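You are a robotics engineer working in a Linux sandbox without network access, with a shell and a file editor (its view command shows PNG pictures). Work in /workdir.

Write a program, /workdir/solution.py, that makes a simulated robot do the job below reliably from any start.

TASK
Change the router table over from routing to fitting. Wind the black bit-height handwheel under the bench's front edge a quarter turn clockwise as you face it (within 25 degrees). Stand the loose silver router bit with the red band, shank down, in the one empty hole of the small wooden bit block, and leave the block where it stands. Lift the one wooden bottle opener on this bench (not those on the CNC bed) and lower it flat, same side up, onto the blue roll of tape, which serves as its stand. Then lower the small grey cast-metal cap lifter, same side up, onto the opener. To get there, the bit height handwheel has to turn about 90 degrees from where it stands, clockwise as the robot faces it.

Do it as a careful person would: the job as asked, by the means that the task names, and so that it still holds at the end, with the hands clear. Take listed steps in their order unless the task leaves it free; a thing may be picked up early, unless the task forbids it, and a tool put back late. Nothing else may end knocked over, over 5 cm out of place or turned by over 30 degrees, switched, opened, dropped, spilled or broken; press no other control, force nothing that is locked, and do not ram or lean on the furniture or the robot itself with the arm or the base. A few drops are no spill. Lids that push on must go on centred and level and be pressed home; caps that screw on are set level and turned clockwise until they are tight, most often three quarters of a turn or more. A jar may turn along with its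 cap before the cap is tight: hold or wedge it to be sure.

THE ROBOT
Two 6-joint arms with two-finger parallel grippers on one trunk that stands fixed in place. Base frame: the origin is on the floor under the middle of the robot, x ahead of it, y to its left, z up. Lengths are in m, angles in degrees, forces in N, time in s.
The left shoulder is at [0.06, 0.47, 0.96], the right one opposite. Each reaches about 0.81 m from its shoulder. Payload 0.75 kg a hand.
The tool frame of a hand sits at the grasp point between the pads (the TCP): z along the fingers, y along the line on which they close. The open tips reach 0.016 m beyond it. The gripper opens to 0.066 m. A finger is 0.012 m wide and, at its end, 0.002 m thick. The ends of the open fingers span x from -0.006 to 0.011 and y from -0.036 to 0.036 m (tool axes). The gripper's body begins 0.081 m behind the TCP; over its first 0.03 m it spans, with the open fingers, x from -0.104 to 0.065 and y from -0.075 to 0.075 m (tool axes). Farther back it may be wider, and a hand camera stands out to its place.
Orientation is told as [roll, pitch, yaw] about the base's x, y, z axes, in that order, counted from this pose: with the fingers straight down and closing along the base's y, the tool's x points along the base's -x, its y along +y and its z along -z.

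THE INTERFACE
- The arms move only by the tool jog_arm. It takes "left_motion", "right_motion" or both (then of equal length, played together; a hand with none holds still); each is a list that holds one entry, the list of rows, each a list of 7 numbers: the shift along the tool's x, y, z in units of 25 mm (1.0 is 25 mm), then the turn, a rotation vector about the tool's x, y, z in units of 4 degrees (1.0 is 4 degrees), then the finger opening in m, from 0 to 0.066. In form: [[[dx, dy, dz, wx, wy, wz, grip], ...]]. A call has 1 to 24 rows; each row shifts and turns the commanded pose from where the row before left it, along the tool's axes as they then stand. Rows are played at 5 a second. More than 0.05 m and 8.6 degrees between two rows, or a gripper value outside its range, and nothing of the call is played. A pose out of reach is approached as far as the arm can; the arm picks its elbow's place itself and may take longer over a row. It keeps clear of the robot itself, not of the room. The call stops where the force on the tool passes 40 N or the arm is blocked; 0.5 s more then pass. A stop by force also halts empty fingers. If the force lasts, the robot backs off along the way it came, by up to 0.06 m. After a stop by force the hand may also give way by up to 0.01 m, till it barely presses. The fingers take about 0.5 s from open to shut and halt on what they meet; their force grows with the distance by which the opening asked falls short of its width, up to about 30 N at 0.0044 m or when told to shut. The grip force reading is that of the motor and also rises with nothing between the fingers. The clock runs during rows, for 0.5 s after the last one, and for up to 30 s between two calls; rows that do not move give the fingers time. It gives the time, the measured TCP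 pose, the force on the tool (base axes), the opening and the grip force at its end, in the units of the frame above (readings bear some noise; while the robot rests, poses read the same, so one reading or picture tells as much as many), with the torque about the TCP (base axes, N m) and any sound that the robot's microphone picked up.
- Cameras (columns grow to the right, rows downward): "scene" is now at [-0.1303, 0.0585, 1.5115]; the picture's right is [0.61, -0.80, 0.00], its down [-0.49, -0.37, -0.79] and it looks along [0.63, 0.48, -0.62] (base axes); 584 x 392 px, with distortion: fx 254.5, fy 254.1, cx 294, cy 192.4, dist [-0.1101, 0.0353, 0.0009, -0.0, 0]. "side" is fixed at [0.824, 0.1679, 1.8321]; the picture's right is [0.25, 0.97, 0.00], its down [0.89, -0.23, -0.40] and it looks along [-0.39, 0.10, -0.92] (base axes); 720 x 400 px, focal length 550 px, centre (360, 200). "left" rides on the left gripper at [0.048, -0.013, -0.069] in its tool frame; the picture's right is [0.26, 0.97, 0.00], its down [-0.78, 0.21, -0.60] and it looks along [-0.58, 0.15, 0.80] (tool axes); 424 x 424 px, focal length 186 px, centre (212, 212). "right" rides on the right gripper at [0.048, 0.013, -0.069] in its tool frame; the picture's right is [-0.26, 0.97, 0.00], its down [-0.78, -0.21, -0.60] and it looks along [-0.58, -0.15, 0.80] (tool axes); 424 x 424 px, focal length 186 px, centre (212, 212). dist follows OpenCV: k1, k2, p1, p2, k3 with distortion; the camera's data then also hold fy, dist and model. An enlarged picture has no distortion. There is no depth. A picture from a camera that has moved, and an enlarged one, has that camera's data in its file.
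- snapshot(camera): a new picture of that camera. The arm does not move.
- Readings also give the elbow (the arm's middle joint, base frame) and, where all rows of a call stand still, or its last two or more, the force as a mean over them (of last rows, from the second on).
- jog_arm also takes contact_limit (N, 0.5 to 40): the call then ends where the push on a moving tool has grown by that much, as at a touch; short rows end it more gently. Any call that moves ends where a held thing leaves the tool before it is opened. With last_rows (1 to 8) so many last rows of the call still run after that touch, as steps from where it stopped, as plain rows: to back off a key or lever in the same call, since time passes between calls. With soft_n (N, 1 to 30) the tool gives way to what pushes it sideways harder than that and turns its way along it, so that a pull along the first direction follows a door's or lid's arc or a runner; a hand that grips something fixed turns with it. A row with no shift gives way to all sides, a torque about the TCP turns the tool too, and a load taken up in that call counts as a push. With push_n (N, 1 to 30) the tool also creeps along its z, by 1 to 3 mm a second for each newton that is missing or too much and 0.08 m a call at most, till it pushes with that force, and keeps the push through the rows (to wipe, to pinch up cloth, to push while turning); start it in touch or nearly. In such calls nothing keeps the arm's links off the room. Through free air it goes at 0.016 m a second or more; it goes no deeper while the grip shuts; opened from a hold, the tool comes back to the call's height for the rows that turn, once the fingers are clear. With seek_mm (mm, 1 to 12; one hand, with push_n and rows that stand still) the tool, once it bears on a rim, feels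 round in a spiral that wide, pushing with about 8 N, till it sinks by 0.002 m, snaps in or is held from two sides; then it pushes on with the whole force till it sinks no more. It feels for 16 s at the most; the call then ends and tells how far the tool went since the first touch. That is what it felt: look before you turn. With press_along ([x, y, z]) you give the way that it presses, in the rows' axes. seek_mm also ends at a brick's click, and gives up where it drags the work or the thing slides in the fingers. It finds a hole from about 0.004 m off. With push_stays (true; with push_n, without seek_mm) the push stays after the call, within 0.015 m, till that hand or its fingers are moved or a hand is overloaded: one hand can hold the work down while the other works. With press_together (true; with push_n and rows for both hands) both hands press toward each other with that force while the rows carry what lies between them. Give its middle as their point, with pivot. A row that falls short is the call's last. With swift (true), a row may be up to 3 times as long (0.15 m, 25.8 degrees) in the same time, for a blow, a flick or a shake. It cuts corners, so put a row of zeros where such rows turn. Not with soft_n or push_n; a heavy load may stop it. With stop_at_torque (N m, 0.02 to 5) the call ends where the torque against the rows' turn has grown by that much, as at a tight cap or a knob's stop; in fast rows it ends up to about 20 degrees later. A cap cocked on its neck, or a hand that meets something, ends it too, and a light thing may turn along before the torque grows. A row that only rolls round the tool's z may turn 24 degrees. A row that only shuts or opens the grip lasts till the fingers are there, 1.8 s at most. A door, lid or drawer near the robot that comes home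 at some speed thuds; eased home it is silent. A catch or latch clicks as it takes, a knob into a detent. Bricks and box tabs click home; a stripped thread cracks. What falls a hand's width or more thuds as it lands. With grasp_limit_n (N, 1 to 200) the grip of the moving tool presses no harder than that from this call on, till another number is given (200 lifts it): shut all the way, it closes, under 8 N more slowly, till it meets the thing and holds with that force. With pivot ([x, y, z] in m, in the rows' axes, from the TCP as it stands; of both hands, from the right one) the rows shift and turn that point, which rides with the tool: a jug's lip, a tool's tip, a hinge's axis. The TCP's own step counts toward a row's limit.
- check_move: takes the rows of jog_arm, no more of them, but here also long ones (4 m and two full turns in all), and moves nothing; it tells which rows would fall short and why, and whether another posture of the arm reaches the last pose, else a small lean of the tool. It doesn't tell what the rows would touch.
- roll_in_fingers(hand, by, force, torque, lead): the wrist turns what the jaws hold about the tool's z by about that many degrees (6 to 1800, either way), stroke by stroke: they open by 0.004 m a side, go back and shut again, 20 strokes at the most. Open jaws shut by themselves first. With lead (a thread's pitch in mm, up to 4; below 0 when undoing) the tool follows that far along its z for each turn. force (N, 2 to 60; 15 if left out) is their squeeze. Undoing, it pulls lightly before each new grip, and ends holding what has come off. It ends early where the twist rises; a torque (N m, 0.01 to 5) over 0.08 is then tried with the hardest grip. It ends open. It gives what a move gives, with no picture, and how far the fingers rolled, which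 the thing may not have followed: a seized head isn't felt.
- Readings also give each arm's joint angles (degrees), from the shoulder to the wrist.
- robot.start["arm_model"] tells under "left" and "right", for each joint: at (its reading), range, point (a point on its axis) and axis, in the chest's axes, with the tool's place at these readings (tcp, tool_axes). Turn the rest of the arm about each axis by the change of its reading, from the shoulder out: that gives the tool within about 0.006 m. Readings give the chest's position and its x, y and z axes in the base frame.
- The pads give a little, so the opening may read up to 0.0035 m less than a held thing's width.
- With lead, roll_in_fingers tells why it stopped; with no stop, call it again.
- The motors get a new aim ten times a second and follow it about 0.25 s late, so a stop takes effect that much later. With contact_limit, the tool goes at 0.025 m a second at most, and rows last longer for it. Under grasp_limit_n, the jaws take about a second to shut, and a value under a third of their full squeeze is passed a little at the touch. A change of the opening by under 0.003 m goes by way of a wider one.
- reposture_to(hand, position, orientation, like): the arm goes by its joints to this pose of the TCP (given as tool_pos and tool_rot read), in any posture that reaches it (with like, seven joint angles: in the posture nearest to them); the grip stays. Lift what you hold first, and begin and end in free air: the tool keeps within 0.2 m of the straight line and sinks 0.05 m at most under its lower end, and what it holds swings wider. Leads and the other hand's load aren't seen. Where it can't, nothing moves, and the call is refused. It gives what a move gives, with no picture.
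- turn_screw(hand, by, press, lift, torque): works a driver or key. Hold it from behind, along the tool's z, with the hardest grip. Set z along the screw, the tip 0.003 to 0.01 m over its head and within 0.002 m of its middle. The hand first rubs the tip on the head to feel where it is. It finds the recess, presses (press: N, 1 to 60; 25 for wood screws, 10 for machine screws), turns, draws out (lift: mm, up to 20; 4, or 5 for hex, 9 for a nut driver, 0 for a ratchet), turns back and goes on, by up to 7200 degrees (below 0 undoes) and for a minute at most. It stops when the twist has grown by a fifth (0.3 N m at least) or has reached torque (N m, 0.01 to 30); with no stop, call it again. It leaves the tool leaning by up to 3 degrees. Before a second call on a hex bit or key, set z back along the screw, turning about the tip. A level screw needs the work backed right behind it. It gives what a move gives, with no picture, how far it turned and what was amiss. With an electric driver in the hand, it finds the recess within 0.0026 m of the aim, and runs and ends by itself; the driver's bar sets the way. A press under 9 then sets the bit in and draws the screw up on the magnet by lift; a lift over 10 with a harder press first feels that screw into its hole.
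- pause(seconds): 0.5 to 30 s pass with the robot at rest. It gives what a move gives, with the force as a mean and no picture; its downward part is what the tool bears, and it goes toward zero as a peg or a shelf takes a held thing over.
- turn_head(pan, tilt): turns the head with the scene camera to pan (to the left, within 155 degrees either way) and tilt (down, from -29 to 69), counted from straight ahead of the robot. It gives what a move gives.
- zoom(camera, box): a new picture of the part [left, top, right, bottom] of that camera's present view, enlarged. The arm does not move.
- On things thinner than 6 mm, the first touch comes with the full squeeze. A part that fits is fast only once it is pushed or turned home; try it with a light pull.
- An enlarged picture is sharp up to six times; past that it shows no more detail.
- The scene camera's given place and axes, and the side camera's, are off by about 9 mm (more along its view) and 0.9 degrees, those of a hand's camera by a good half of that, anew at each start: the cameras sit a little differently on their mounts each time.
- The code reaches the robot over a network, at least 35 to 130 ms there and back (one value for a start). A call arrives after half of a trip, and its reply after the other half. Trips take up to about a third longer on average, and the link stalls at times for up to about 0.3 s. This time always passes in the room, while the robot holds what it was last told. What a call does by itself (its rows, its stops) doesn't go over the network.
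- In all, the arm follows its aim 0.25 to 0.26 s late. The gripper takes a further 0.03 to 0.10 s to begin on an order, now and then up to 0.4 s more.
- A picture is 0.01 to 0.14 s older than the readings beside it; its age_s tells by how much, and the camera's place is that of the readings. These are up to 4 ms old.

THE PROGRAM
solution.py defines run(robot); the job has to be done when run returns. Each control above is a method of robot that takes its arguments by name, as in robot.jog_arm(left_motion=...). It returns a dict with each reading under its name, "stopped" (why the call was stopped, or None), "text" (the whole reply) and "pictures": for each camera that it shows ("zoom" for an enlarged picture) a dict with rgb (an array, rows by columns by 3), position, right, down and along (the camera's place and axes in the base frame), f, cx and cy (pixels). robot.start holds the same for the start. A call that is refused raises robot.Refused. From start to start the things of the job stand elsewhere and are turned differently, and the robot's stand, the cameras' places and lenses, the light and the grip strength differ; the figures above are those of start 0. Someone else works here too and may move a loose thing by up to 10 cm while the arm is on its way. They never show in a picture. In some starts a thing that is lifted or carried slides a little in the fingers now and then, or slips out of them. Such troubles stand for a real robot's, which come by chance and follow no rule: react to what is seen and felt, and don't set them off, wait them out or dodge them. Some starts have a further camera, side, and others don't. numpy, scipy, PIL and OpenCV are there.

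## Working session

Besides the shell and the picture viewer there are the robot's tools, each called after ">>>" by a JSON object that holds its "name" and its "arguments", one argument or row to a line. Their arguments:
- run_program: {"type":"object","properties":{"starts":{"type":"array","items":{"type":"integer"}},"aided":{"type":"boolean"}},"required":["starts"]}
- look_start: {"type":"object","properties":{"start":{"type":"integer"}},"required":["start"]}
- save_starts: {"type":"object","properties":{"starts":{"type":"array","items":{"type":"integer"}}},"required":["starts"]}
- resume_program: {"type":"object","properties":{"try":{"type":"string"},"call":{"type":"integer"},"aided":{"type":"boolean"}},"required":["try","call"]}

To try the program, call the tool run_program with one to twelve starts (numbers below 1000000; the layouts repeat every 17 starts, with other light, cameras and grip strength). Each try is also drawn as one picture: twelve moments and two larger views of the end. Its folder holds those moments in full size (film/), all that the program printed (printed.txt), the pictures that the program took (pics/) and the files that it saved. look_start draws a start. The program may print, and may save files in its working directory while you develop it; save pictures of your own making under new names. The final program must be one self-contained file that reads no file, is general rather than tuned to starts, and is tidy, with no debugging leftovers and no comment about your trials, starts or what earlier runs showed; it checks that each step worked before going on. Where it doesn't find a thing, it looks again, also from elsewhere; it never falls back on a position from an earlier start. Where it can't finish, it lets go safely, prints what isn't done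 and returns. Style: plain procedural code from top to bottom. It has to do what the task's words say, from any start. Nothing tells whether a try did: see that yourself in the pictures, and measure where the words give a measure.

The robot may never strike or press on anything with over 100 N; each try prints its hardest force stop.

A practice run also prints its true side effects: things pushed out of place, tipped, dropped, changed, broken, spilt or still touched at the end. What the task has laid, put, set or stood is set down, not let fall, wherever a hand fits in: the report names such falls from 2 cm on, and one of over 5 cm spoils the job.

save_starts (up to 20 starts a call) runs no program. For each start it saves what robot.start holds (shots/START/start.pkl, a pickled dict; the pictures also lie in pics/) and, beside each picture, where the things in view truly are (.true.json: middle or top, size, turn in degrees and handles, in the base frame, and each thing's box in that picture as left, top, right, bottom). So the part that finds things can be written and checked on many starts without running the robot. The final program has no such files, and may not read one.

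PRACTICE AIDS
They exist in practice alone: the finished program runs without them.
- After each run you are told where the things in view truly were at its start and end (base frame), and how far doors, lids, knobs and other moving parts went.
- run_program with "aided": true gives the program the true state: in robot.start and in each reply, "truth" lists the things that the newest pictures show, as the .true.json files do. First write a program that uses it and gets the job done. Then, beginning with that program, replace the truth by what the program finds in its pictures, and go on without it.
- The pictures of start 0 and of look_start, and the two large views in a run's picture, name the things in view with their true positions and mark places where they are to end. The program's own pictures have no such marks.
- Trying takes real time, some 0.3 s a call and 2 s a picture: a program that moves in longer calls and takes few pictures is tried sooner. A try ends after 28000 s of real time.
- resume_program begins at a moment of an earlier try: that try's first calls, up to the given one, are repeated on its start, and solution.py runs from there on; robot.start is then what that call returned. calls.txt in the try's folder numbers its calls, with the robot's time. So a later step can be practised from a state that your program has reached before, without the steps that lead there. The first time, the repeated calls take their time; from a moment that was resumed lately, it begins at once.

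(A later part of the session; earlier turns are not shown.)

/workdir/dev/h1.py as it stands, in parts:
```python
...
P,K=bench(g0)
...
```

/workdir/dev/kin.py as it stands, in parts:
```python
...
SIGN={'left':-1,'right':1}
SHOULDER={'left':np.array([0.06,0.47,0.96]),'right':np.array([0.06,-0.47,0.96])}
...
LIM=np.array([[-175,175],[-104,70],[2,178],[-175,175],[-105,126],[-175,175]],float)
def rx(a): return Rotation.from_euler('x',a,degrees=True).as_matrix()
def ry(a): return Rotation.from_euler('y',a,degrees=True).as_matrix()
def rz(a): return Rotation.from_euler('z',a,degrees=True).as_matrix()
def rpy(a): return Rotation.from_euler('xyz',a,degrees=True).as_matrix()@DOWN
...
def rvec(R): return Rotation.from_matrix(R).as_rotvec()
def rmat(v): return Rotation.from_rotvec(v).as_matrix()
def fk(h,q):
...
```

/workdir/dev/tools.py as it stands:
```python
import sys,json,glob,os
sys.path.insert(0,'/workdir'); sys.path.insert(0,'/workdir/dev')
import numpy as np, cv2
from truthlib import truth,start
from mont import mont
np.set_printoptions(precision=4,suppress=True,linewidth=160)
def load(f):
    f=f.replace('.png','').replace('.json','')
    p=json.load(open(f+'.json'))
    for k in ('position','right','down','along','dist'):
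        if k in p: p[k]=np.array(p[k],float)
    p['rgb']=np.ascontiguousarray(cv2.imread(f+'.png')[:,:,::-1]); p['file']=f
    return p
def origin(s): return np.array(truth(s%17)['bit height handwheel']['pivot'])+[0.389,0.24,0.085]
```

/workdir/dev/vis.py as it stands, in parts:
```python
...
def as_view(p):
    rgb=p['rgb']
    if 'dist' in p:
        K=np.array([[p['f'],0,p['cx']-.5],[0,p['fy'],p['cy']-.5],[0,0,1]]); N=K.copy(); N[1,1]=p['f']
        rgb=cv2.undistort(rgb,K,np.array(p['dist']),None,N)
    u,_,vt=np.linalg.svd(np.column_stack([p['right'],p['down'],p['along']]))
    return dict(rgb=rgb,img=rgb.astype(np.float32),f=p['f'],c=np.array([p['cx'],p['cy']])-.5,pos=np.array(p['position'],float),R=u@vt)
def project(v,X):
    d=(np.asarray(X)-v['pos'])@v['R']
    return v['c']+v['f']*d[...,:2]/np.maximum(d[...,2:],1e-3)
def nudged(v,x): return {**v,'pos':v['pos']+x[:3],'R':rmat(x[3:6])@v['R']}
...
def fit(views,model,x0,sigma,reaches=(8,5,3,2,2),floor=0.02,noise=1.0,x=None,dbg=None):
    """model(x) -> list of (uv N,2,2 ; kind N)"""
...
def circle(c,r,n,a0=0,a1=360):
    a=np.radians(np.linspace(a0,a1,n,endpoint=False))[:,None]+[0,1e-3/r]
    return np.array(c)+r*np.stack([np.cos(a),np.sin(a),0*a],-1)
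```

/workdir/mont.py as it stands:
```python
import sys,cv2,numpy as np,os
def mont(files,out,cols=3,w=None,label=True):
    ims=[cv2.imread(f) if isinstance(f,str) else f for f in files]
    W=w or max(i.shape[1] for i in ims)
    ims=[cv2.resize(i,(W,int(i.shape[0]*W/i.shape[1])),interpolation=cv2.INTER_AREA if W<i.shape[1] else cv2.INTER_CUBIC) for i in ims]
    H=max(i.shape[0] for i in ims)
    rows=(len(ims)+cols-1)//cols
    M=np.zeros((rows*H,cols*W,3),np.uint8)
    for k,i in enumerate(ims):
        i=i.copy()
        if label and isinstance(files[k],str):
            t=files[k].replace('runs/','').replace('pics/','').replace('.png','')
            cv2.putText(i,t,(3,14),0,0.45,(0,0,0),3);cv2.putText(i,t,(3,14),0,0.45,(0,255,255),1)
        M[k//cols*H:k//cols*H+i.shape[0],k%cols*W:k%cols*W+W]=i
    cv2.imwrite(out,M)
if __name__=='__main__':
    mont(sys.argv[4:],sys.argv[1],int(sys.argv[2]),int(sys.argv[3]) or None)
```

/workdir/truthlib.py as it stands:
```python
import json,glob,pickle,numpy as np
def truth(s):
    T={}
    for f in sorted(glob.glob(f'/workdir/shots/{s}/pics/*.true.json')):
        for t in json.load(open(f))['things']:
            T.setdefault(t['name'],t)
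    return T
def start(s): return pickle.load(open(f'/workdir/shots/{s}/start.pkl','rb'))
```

View /workdir/v/a.png

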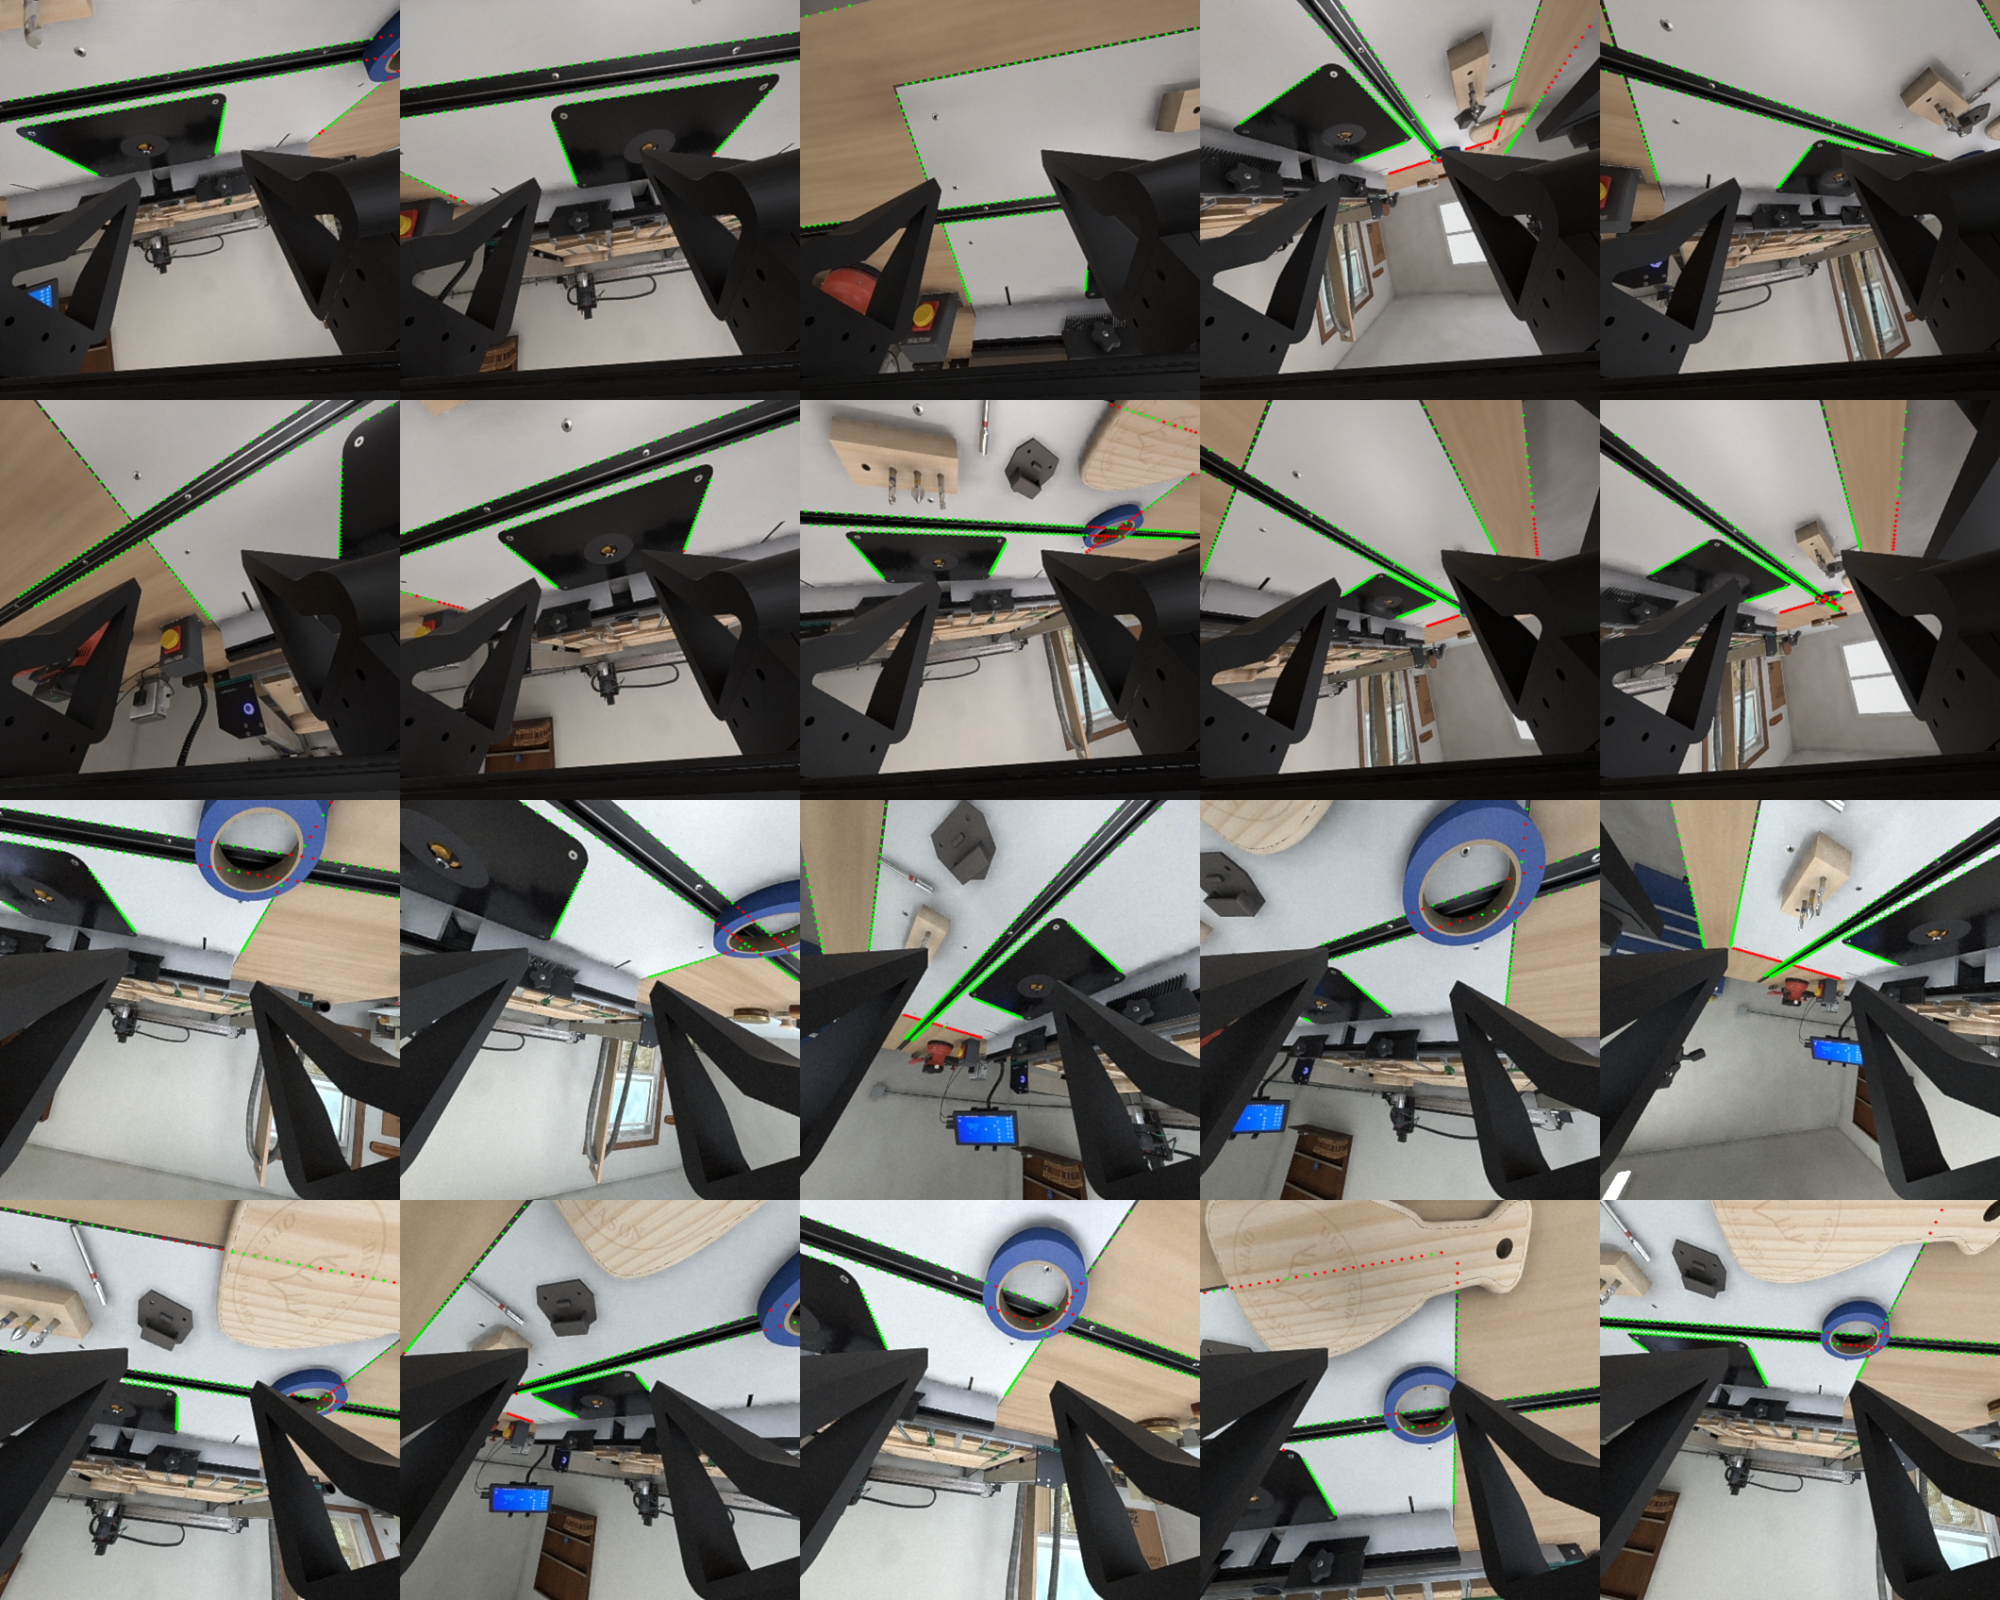

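```bash
cd /workdir; cat > dev/h2.py <<'E'
from tools import *
import pickle,kin
from kin import *
from scipy.optimize import least_squares
D=pickle.load(open('dev/hand.pkl','rb'))
def axes(h,q):
    s=SIGN[h]; S=SHOULDER[h]
    R0=rz(s*q[0]); R1=R0@ry(q[1]); E=S+R1@[.0595,0,.3]; R2=R1@ry(q[2]); W=E+R2@[0,0,.3]; R3=R2@rz(s*q[3]); R4=R3@ry(q[4]); R5=R4@rz(s*q[5])
    A=np.array([[0,0,1],R0[:,1],R0[:,1],R2[:,2],R3[:,1],R4[:,2]]); Pt=np.array([S,S,E,W,W,W])
    coms=[(S+R1@[.0206,0,.2289],.79,1),(E+R2@[0,0,.1057],.32,2),(E+R2@[0,0,.251],.41,3),(W+R4@[0,0,.047],.115,4),(W+R5@[-.03,0,.105],.6,5)]
    tau=np.array([sum(A[j]@np.cross(c-Pt[j],[0,0,-9.81*m]) for c,m,k in coms if k>=j) for j in range(6)])
    return A,Pt,tau
def pred(h,e,x,mode):
    A,Pt,tau=axes(h,e['q']); dq=x[:6].copy()
    if 'g' in mode: dq+=x[12:18]*tau
    if 's' in mode: dq+=x[18:24]*np.tanh(tau/0.05)
    if 'd' in mode: dq+=x[24:30]*e['dir']
    if 'k' in mode: dq+=x[30:36]*np.radians(e['q']-[30,25,75,0,60,0])
    p=e['cp']+e['R']@x[6:9]; R=rmat(e['R']@x[9:12])@e['cR']
    for j in range(5,-1,-1):
        r=rmat(A[j]*dq[j]); p=Pt[j]+r@(p-Pt[j]); R=r@R
    if 'b' in mode:
        r=rmat(x[39:42]); p=SHOULDER[h]+r@(p-SHOULDER[h])+x[36:39]; R=r@R
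    if 't' in mode: p=p+x[36:39]
    return p,R
if __name__=='__main__':
 for (s,h),L in D.items():
    for i,e in enumerate(L): e['dir']=np.sign(e['q']-L[i-1]['q'])*[SIGN[h],1,1,SIGN[h],1,SIGN[h]]
    L=[e for e in L[1:] if e['qual']>.6]
    for mode in ('','g','gs','gsd','gsdb','gsdk'):
        def res(x,raw=False):
            out=[]
            for e in L:
                p,R=pred(h,e,x,mode); d=np.r_[e['tp']-p,rvec(e['tR']@R.T)]
                out.append(d if raw else np.linalg.solve(np.linalg.cholesky(e['C']+np.diag([.0003]*3+[.001]*3)**2),d))
            return np.array(out) if raw else np.r_[np.ravel(out),x/0.1]
        o=least_squares(res,np.zeros(42),loss='soft_l1',max_nfev=12,x_scale=.01); x=o.x; r=res(x,True)
        print(s,h,mode.ljust(5),'%.0f'%o.cost,np.round(np.median(abs(r[:,:3]),0)*1.5e3,1),np.round(np.degrees(np.median(abs(r[:,3:]),0)*1.5),2))
        if mode in('gsd',): print('    off',np.round(np.degrees(x[:6]),2),'cam',np.round(x[6:9]*1e3,1),np.round(np.degrees(x[9:12]),2),'\n    g',np.round(np.degrees(x[12:18]),2),'s',np.round(np.degrees(x[18:24]),2),'d',np.round(np.degrees(x[24:30]),2))
E
time python3 dev/h2.py
```

```text
2 right       237 [1.5 2.6 1.5] [0.32 0.54 0.12]
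2 right g     230 [1.7 2.6 1.7] [0.28 0.5  0.13]
2 right gs    228 [1.8 2.5 1.7] [0.27 0.47 0.13]
2 right gsd   222 [1.6 2.  1.8] [0.3  0.46 0.14]
    off [ 0.2  -0.21  0.68 -0.26  0.12 -0.71] cam [2.7 6.1 2.1] [ 0.35 -0.22 -0.7 ] 
    g [-0.    0.01 -0.26  0.42  0.52 -0.06] s [-0.   -0.21  0.68 -0.   -0.7  -1.25] d [ 0.02 -0.01 -0.03  0.    0.05  0.02]
2 right gsdb  196 [1.3 2.  1.7] [0.31 0.41 0.15]
2 right gsdk  213 [1.2 2.1 2. ] [0.24 0.49 0.14]
2 left       190 [1.5 2.1 1.8] [0.18 0.42 0.07]
2 left g     193 [1.3 2.3 1.8] [0.18 0.39 0.12]
2 left gs    471 [1.7 3.7 1.6] [0.27 0.94 0.33]
2 left gsd   186 [1.3 1.9 1.9] [0.17 0.33 0.14]
    off [ 0.44 -0.16  0.06 -1.44 -0.32  2.02] cam [ 8.4 -2.  -8. ] [-0.04 -0.33  2.02] 
    g [ 0.    0.    0.07  0.35 -0.03 -0.01] s [-0.   -0.16  0.06 -0.05 -0.2  -0.27] d [ 0.01  0.01  0.01 -0.04  0.03 -0.04]
2 left gsdb  227 [1.1 2.7 2.3] [0.11 0.4  0.14]
2 left gsdk  195 [1.6 2.  1.8] [0.15 0.34 0.1 ]
3 right       127 [0.9 1.1 0.8] [0.16 0.22 0.07]
3 right g     125 [0.9 1.1 0.7] [0.17 0.25 0.07]
3 right gs    128 [1.  1.2 0.8] [0.17 0.25 0.07]
3 right gsd   121 [0.9 1.1 0.7] [0.14 0.22 0.07]
    off [-0.24  0.11  0.1   0.6   0.7  -0.12] cam [  2.1   6.  -10.4] [-0.34  0.05  0.05] 
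    g [-0.   -0.01 -0.14  0.02  0.1   0.  ] s [0.   0.11 0.1  0.06 0.02 0.13] d [-0.   -0.01 -0.02  0.04  0.04  0.01]
3 right gsdb  104 [0.8 1.  0.7] [0.15 0.15 0.05]
3 right gsdk  208 [1.9 1.2 0.9] [0.28 0.32 0.08]
3 left       286 [3.1 2.1 1.7] [0.22 0.54 0.14]
3 left g     248 [2.  2.2 1.8] [0.24 0.4  0.11]
3 left gs    242 [1.9 2.3 1.7] [0.25 0.4  0.12]
3 left gsd   235 [2.  2.  1.7] [0.23 0.45 0.15]
    off [-0.25 -0.76  0.73 -0.08  2.43  1.58] cam [-0.9  3.7  5.9] [-0.43  0.08 -0.03] 
    g [ 0.    0.06 -0.03  0.97 -0.31  0.01] s [ 0.   -0.76  0.73 -0.04 -4.34  0.22] d [ 0.03 -0.05 -0.04  0.03  0.03  0.04]
3 left gsdb  235 [1.1 2.1 1.4] [0.26 0.64 0.21]
3 left gsdk  215 [1.4 2.3 1.5] [0.25 0.33 0.14]
14 right       79 [0.5 0.8 1.1] [0.08 0.1  0.06]
14 right g     65 [0.4 0.9 0.6] [0.07 0.08 0.07]
14 right gs    83 [0.5 0.7 1. ] [0.09 0.1  0.06]
14 right gsd   62 [0.5 0.8 0.8] [0.06 0.06 0.08]
    off [-0.47  0.3  -0.17  0.79  0.58  1.13] cam [-4.1  1.2  0.7] [-0.23  0.23  1.12] 
    g [ 0.   -0.02 -0.1  -0.25  0.01  0.  ] s [ 0.    0.3  -0.17 -0.    0.48  0.01] d [-0.03  0.01  0.04 -0.    0.   -0.04]
14 right gsdb  45 [0.6 0.6 0.6] [0.08 0.09 0.05]
14 right gsdk  55 [0.6 0.6 0.5] [0.06 0.07 0.06]
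14 left       321 [0.8 2.1 2.8] [0.25 0.27 0.17]
14 left g     407 [2.  1.9 2. ] [0.3  0.46 0.18]
14 left gs    341 [0.9 2.  1.8] [0.48 0.28 0.18]
14 left gsd   284 [1.1 1.7 1.8] [0.25 0.26 0.17]
    off [-0.5   0.82 -0.06  2.88  1.08 -1.42] cam [-2.7 -0.1  7.4] [ 0.15  0.3  -1.42] 
    g [-0.   -0.09 -0.25  0.03  0.11  0.  ] s [ 0.    0.82 -0.06 -0.16  1.07  0.05] d [-0.05  0.03  0.02 -0.1  -0.01  0.01]
14 left gsdb  252 [0.6 1.3 1.1] [0.3  0.26 0.18]
14 left gsdk  376 [1.4 2.1 2.1] [0.31 0.35 0.23]
real	4m52.115s
user	5m27.448s
sys	0m0.068s
```

```bash
cd /workdir; python3 - <<'E'
s=open('dev/kin.py').read()
s=s.replace("def rx(a): return Rotation.from_euler('x',a,degrees=True).as_matrix()","def rx(a): return rmat([np.radians(a),0,0])")
s=s.replace("def ry(a): return Rotation.from_euler('y',a,degrees=True).as_matrix()","def ry(a): return rmat([0,np.radians(a),0])")
s=s.replace("def rz(a): return Rotation.from_euler('z',a,degrees=True).as_matrix()","def rz(a): return rmat([0,0,np.radians(a)])")
s=s.replace("def rmat(v): return Rotation.from_rotvec(v).as_matrix()","def rmat(v): return cv2.Rodrigues(np.array(v,float))[0]")
open('dev/kin.py','w').write(s)
E
cat > dev/h3.py <<'E'
from h2 import *
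for (s,h),L in D.items():
    for i,e in enumerate(L): e['dir']=np.sign(e['q']-L[i-1]['q'])*[SIGN[h],1,1,SIGN[h],1,SIGN[h]]
    L=[e for e in L[1:] if e['qual']>.6]
    for mode in ('','g','s','d','k','1','2','3','gs1','gs12','T','Tg','Tgs','Tgsd','T1','L','Lg'):
        X=[];Y=[];W=[]
        for e in L:
            A,Pt,tau=axes(h,e['q']); q=np.radians(e['q'])
            J=np.array([np.r_[np.cross(A[j],e['cp']-Pt[j]),A[j]] for j in range(6)]).T
            Z=np.zeros((3,3)); cols=[J,np.block([[e['R'],Z],[Z,e['R']]])]
            if 'g' in mode: cols.append(J*tau)
            if 's' in mode: cols.append(J*np.tanh(tau/.05))
            if 'd' in mode: cols.append(J*e['dir'])
            if 'k' in mode: cols.append(J*q)
            for k in (1,2,3):
                if str(k) in mode: cols+= [J*np.sin(k*q),J*np.cos(k*q)]
            if 'T' in mode: cols.append(np.block([[np.eye(3),np.cross(np.eye(3),e['cp']-e['p']).T],[Z,np.eye(3)]]))
            if 'L' in mode:
                for j in range(1,6):
                    for a in (A[j],A[j-1],np.cross(A[j],A[j-1])): cols.append(np.array([np.r_[a,0,0,0]*.3,np.r_[np.cross(a,e['cp']-Pt[j]),a]]).T)
                cols.append(np.r_[Pt[2]-Pt[1],0,0,0][:,None])
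            X.append(np.hstack(cols)); Y.append(np.r_[e['tp']-e['cp'],rvec(e['tR']@e['cR'].T)]); W.append(np.linalg.inv(np.linalg.cholesky(e['C']+np.diag([.0003]*3+[.001]*3)**2)))
        X,Y,W=map(np.array,(X,Y,W)); XX=(W@X).reshape(-1,X.shape[2]); YY=(W@Y[...,None]).ravel(); w=np.ones(len(YY))
        for it in range(8):
            x=np.linalg.solve(XX.T@(XX*w[:,None])+np.eye(XX.shape[1])/.05**2,XX.T@(YY*w)); w=1/(1+((YY-XX@x)/3)**2)
        r=Y-X@x
        print(s,h,mode.ljust(5),'%.2f'%np.median(abs(YY-XX@x)),np.round(np.median(abs(r[:,:3]),0)*1.5e3,1),np.round(np.degrees(np.median(abs(r[:,3:]),0)*1.5),2))
E
time python3 dev/h3.py
```

```text
2 right       1.37 [1.3 2.5 1.6] [0.27 0.53 0.12]
2 right g     1.44 [1.5 2.6 1.7] [0.29 0.51 0.13]
2 right s     1.37 [1.5 2.4 1.6] [0.24 0.49 0.12]
2 right d     1.51 [1.3 2.4 1.4] [0.29 0.53 0.13]
2 right k     1.36 [1.5 2.1 1.7] [0.22 0.48 0.15]
2 right 1     1.25 [1.5 2.  1.5] [0.28 0.5  0.16]
2 right 2     1.27 [1.5 2.3 1.3] [0.32 0.49 0.15]
2 right 3     1.32 [1.6 2.7 1.4] [0.33 0.46 0.15]
2 right gs1   1.18 [1.5 2.  1.5] [0.27 0.5  0.18]
2 right gs12  1.10 [1.3 2.  1.7] [0.3  0.49 0.11]
2 right T     1.17 [1.  2.4 1.8] [0.35 0.44 0.16]
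2 right Tg    1.23 [1.1 2.3 1.9] [0.32 0.4  0.14]
2 right Tgs   1.11 [1.1 2.2 2. ] [0.32 0.42 0.16]
2 right Tgsd  1.06 [0.9 2.  2. ] [0.33 0.44 0.14]
2 right T1    1.13 [1.1 2.2 1.9] [0.3  0.43 0.14]
2 right L     1.07 [0.9 2.1 1.5] [0.24 0.49 0.15]
2 right Lg    0.99 [1.  2.2 1.2] [0.32 0.37 0.14]
2 left       1.06 [1.7 2.  2.1] [0.14 0.42 0.07]
2 left g     1.06 [1.3 2.2 2. ] [0.15 0.4  0.07]
2 left s     0.99 [1.6 2.  2.1] [0.14 0.41 0.08]
2 left d     0.96 [1.8 1.7 1.8] [0.13 0.37 0.1 ]
2 left k     1.08 [1.2 2.1 1.9] [0.13 0.36 0.1 ]
2 left 1     0.95 [1.3 1.9 1.6] [0.13 0.29 0.09]
2 left 2     0.90 [1.3 1.9 1.4] [0.14 0.31 0.09]
2 left 3     0.85 [1.4 2.  1.6] [0.12 0.32 0.11]
2 left gs1   0.88 [1.1 1.7 1.6] [0.12 0.24 0.12]
2 left gs12  0.86 [1.1 1.6 1.6] [0.1  0.25 0.11]
2 left T     1.03 [0.8 1.8 1.8] [0.1  0.35 0.13]
2 left Tg    0.97 [0.7 1.7 2. ] [0.13 0.28 0.12]
2 left Tgs   0.99 [0.7 1.7 2. ] [0.14 0.27 0.13]
2 left Tgsd  0.92 [0.8 1.8 1.9] [0.13 0.28 0.12]
2 left T1    1.01 [0.9 1.4 1.8] [0.09 0.27 0.08]
2 left L     0.96 [0.8 1.7 1.9] [0.1  0.31 0.12]
2 left Lg    0.95 [0.7 1.5 2. ] [0.12 0.33 0.12]
3 right       0.92 [0.9 0.9 0.7] [0.16 0.22 0.06]
3 right g     0.89 [0.9 1.1 0.8] [0.16 0.24 0.07]
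3 right s     0.89 [0.9 0.9 0.7] [0.16 0.22 0.06]
3 right d     0.87 [0.7 1.1 0.7] [0.17 0.23 0.06]
3 right k     0.85 [1.  0.8 0.6] [0.17 0.21 0.08]
3 right 1     0.76 [1.1 1.  0.6] [0.15 0.22 0.08]
3 right 2     0.78 [1.1 1.1 0.6] [0.16 0.21 0.06]
3 right 3     0.85 [1.1 1.  0.7] [0.16 0.21 0.05]
3 right gs1   0.75 [0.9 1.1 0.7] [0.17 0.21 0.06]
3 right gs12  0.64 [0.9 0.9 0.7] [0.16 0.18 0.06]
3 right T     0.74 [0.7 1.  0.6] [0.16 0.2  0.07]
3 right Tg    0.72 [0.7 1.1 0.7] [0.15 0.15 0.05]
3 right Tgs   0.76 [0.7 1.  0.6] [0.14 0.12 0.05]
3 right Tgsd  0.71 [0.7 0.9 0.6] [0.1  0.12 0.06]
3 right T1    0.59 [0.6 1.1 0.6] [0.13 0.12 0.06]
3 right L     0.80 [0.9 0.7 0.8] [0.15 0.23 0.07]
3 right Lg    0.63 [0.9 0.7 0.8] [0.13 0.22 0.06]
3 left       1.66 [3.  2.1 1.6] [0.21 0.53 0.14]
3 left g     1.52 [2.3 2.3 1.8] [0.24 0.37 0.1 ]
3 left s     1.50 [2.8 2.  1.5] [0.19 0.47 0.14]
3 left d     1.56 [2.8 2.2 1.8] [0.21 0.56 0.16]
3 left k     1.55 [1.5 2.2 1.5] [0.23 0.4  0.12]
3 left 1     1.56 [1.4 2.  1.5] [0.25 0.36 0.14]
3 left 2     1.53 [1.5 2.2 1.6] [0.24 0.36 0.15]
3 left 3     1.44 [1.8 2.  1.8] [0.28 0.37 0.14]
3 left gs1   1.29 [1.6 2.  1.1] [0.23 0.4  0.14]
3 left gs12  1.21 [1.4 1.8 1.2] [0.28 0.32 0.13]
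3 left T     0.92 [0.7 2.3 1.3] [0.2  0.34 0.16]
3 left Tg    1.05 [0.8 2.3 1.3] [0.23 0.29 0.15]
3 left Tgs   0.93 [0.7 2.2 1.2] [0.19 0.28 0.15]
3 left Tgsd  0.85 [0.7 2.1 1.3] [0.18 0.29 0.17]
3 left T1    0.88 [0.8 2.  1.1] [0.19 0.24 0.12]
3 left L     1.05 [0.9 2.  1.2] [0.14 0.39 0.13]
3 left Lg    0.95 [0.7 1.7 1.3] [0.15 0.29 0.13]
14 right       0.87 [0.5 0.8 1.1] [0.07 0.09 0.06]
14 right g     0.70 [0.4 0.9 0.6] [0.07 0.09 0.08]
14 right s     0.85 [0.5 0.8 1.1] [0.07 0.08 0.06]
14 right d     0.76 [0.5 0.7 0.8] [0.08 0.06 0.09]
14 right k     0.73 [0.5 0.7 0.5] [0.05 0.09 0.07]
14 right 1     0.66 [0.5 0.7 0.5] [0.06 0.11 0.07]
14 right 2     0.66 [0.5 0.6 0.5] [0.05 0.09 0.07]
14 right 3     0.67 [0.5 0.6 0.5] [0.06 0.09 0.07]
14 right gs1   0.61 [0.5 0.6 0.3] [0.04 0.11 0.07]
14 right gs12  0.60 [0.4 0.6 0.3] [0.04 0.11 0.06]
14 right T     0.41 [0.3 0.3 0.5] [0.04 0.07 0.04]
14 right Tg    0.39 [0.3 0.4 0.4] [0.05 0.08 0.04]
14 right Tgs   0.38 [0.3 0.4 0.4] [0.05 0.07 0.05]
14 right Tgsd  0.40 [0.3 0.4 0.4] [0.04 0.07 0.04]
14 right T1    0.35 [0.3 0.3 0.4] [0.05 0.07 0.06]
14 right L     0.50 [0.3 0.9 0.3] [0.07 0.08 0.05]
14 right Lg    0.48 [0.4 0.8 0.3] [0.06 0.08 0.05]
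14 left       1.43 [0.7 1.9 2.8] [0.24 0.24 0.16]
14 left g     1.28 [1.  2.1 1.7] [0.24 0.29 0.17]
14 left s     1.50 [0.8 1.8 2.7] [0.28 0.19 0.17]
14 left d     1.45 [0.8 1.9 2.4] [0.23 0.25 0.18]
14 left k     1.21 [0.8 2.1 1.7] [0.22 0.27 0.25]
14 left 1     1.18 [1.  1.8 2. ] [0.23 0.31 0.22]
14 left 2     1.14 [1.  1.8 2. ] [0.21 0.3  0.2 ]
14 left 3     1.09 [1.  1.8 1.8] [0.2  0.28 0.19]
14 left gs1   1.15 [1.1 1.9 1.6] [0.22 0.28 0.19]
14 left gs12  0.98 [0.9 1.9 1.4] [0.23 0.27 0.21]
14 left T     0.86 [0.8 1.7 1.1] [0.25 0.23 0.15]
14 left Tg    0.92 [0.8 1.6 1.1] [0.22 0.25 0.15]
14 left Tgs   0.93 [0.8 1.6 1.2] [0.24 0.22 0.15]
14 left Tgsd  0.95 [0.7 1.5 1.2] [0.22 0.23 0.15]
14 left T1    0.83 [0.7 1.4 1.3] [0.25 0.26 0.14]
14 left L     1.09 [0.8 1.9 1.1] [0.24 0.28 0.19]
14 left Lg    1.03 [0.8 1.8 1. ] [0.24 0.27 0.16]
real	0m3.674s
user	0m3.691s
sys	0m0.065s
```

```bash
cd /workdir; cat > dev/h4.py <<'E'
from h1 import *
from vis import *
D=pickle.load(open('dev/hand.pkl','rb'))
for s in (2,3,14):
    O=origin(s); log=pickle.load(open(f'runs/006_start{s}/log.pkl','rb')); ims=[]
    for h in ('right','left'):
        L=[e for e in log if e['h']==h and e['kind']=='pose']
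        m=np.percentile([e['hand']['rgb'].mean(2) for e in L],90,axis=0)<80
        hid=cv2.dilate(m.astype(np.uint8),np.ones((7,7),np.uint8)); X=[];S=[];Rs=[]
        for e,o in zip(L,D[s,h]):
            v=as_view(e['hand']); v['hidden']=hid
            def model(x):
                w=nudged(v,x); n=(project(w,P+O)-v['c'])/v['f']; r=np.minimum((n**2).sum(-1,keepdims=True),4)
                return [(v['c']+x[7:9]+v['f']*n*(1+x[6]+x[9]*r)*[1,1+x[10]],np.where((P[:,0]+O-w['pos'])@w['R'][:,2]>0.03,K,-1))]
            sg=[.008]*3+[.04]*3+[.03,5,5,.02,.02]; d={}
            x,q,C=fit([v],model,np.zeros(11),sg,x=np.r_[o['tp']-o['cp'],rvec(o['tR']@o['cR'].T),np.zeros(5)],reaches=(4,3,2,2,2),dbg=d,noise=.2)
            X.append(x[6:]); S.append(np.linalg.inv(C[6:,6:])); Rs.append(np.median(abs(d['res'][d['ok']])))
        X=np.array(X);S=np.array(S); H=S.sum(0)-(len(S)-1)*np.diag(1/np.array(sg[6:])**2)
        print(s,h,np.median(X,0),np.linalg.solve(H,(S@X[...,None]).sum(0)).ravel(),np.sqrt(np.diag(np.linalg.inv(H))),np.mean(Rs))
E
time python3 dev/h4.py
```

```text
2 right [ 0.0031  0.3906 -0.9512  0.0001 -0.0084] [ 0.0133  1.2803  4.2406 -0.0018 -0.0095] [0.001  0.0628 0.5675 0.0002 0.002 ] 0.16747640337580585
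2 left [-0.0027  1.683  -3.0794 -0.0014 -0.0048] [ 0.0071  0.7934  1.2508 -0.0013 -0.0104] [0.0007 0.0854 0.5061 0.0002 0.0018] 0.1736472442769463
3 right [-0.005  -0.6587 -2.2786  0.0002  0.0011] [ 0.0031  0.2282  0.8614  0.0003 -0.0004] [0.0008 0.0581 0.4073 0.0001 0.0011] 0.14443355964353008
3 left [ 0.0055 -0.0165 -0.9319  0.0008 -0.0024] [ 0.0016  0.5975 -0.8011 -0.0001 -0.0054] [0.0006 0.0708 0.4604 0.0002 0.0019] 0.1247405985444031
14 right [0.0048 0.3736 0.9344 0.     0.0045] [-0.0021  0.1336 -1.5298 -0.      0.0048] [0.0008 0.065  0.384  0.0001 0.0011] 0.07199657384630974
14 left [ 0.0121 -0.1654  1.5897  0.0001 -0.0031] [ 0.0052  0.2371 -3.1656 -0.0005  0.0135] [0.0007 0.0703 0.4631 0.0002 0.002 ] 0.1308552664911286
real	0m8.909s
user	0m8.437s
sys	0m0.551s
```

```bash
cd /workdir; cat >> dev/vis.py <<'E'
def drawres(v,F,k=2,g=20):
    im=cv2.resize(v['rgb'][:,:,::-1],None,fx=k,fy=k,interpolation=cv2.INTER_CUBIC)
    pt=lambda a: tuple(np.rint(((a+.5)*k-.5)*8).astype(int).tolist())
    for a,b,ok,s in zip(*F):
        if ok: cv2.line(im,pt(a),pt(a+(b-a)*g),(0,0,255),1,cv2.LINE_AA,3); cv2.circle(im,pt(a),8,(0,255,0),-1,cv2.LINE_AA,3)
    return im
E
cat > dev/h5.py <<'E'
from h1 import *
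from vis import *
D=pickle.load(open('dev/hand.pkl','rb')); ims=[]
for s,h in ((2,'right'),(14,'left')):
        O=origin(s); log=pickle.load(open(f'runs/006_start{s}/log.pkl','rb'))
        L=[e for e in log if e['h']==h and e['kind']=='pose']
        m=np.percentile([e['hand']['rgb'].mean(2) for e in L],90,axis=0)<80
        hid=cv2.dilate(m.astype(np.uint8),np.ones((7,7),np.uint8)); X=[];S=[];Rs=[]
        for e,o in list(zip(L,D[s,h]))[4:8:2]:
            v=as_view(e['hand']); v['hidden']=hid
            def model(x):
                w=nudged(v,x)
                return [(project(w,P+O),np.where((P[:,0]+O-w['pos'])@w['R'][:,2]>0.03,K,-1))]
            sg=[.008]*3+[.04]*3; d={}
            x,q,C=fit([v],model,np.zeros(6),sg,x=np.r_[o['tp']-o['cp'],rvec(o['tR']@o['cR'].T)],reaches=(4,3,2,2,2),dbg=d,noise=.2)
            ims.append(drawres(v,d['F'][0]))
mont(ims,'v/a.png',2)
E
time python3 dev/h5.py
```

```text
real	0m1.594s
user	0m1.488s
sys	0m0.282s
```

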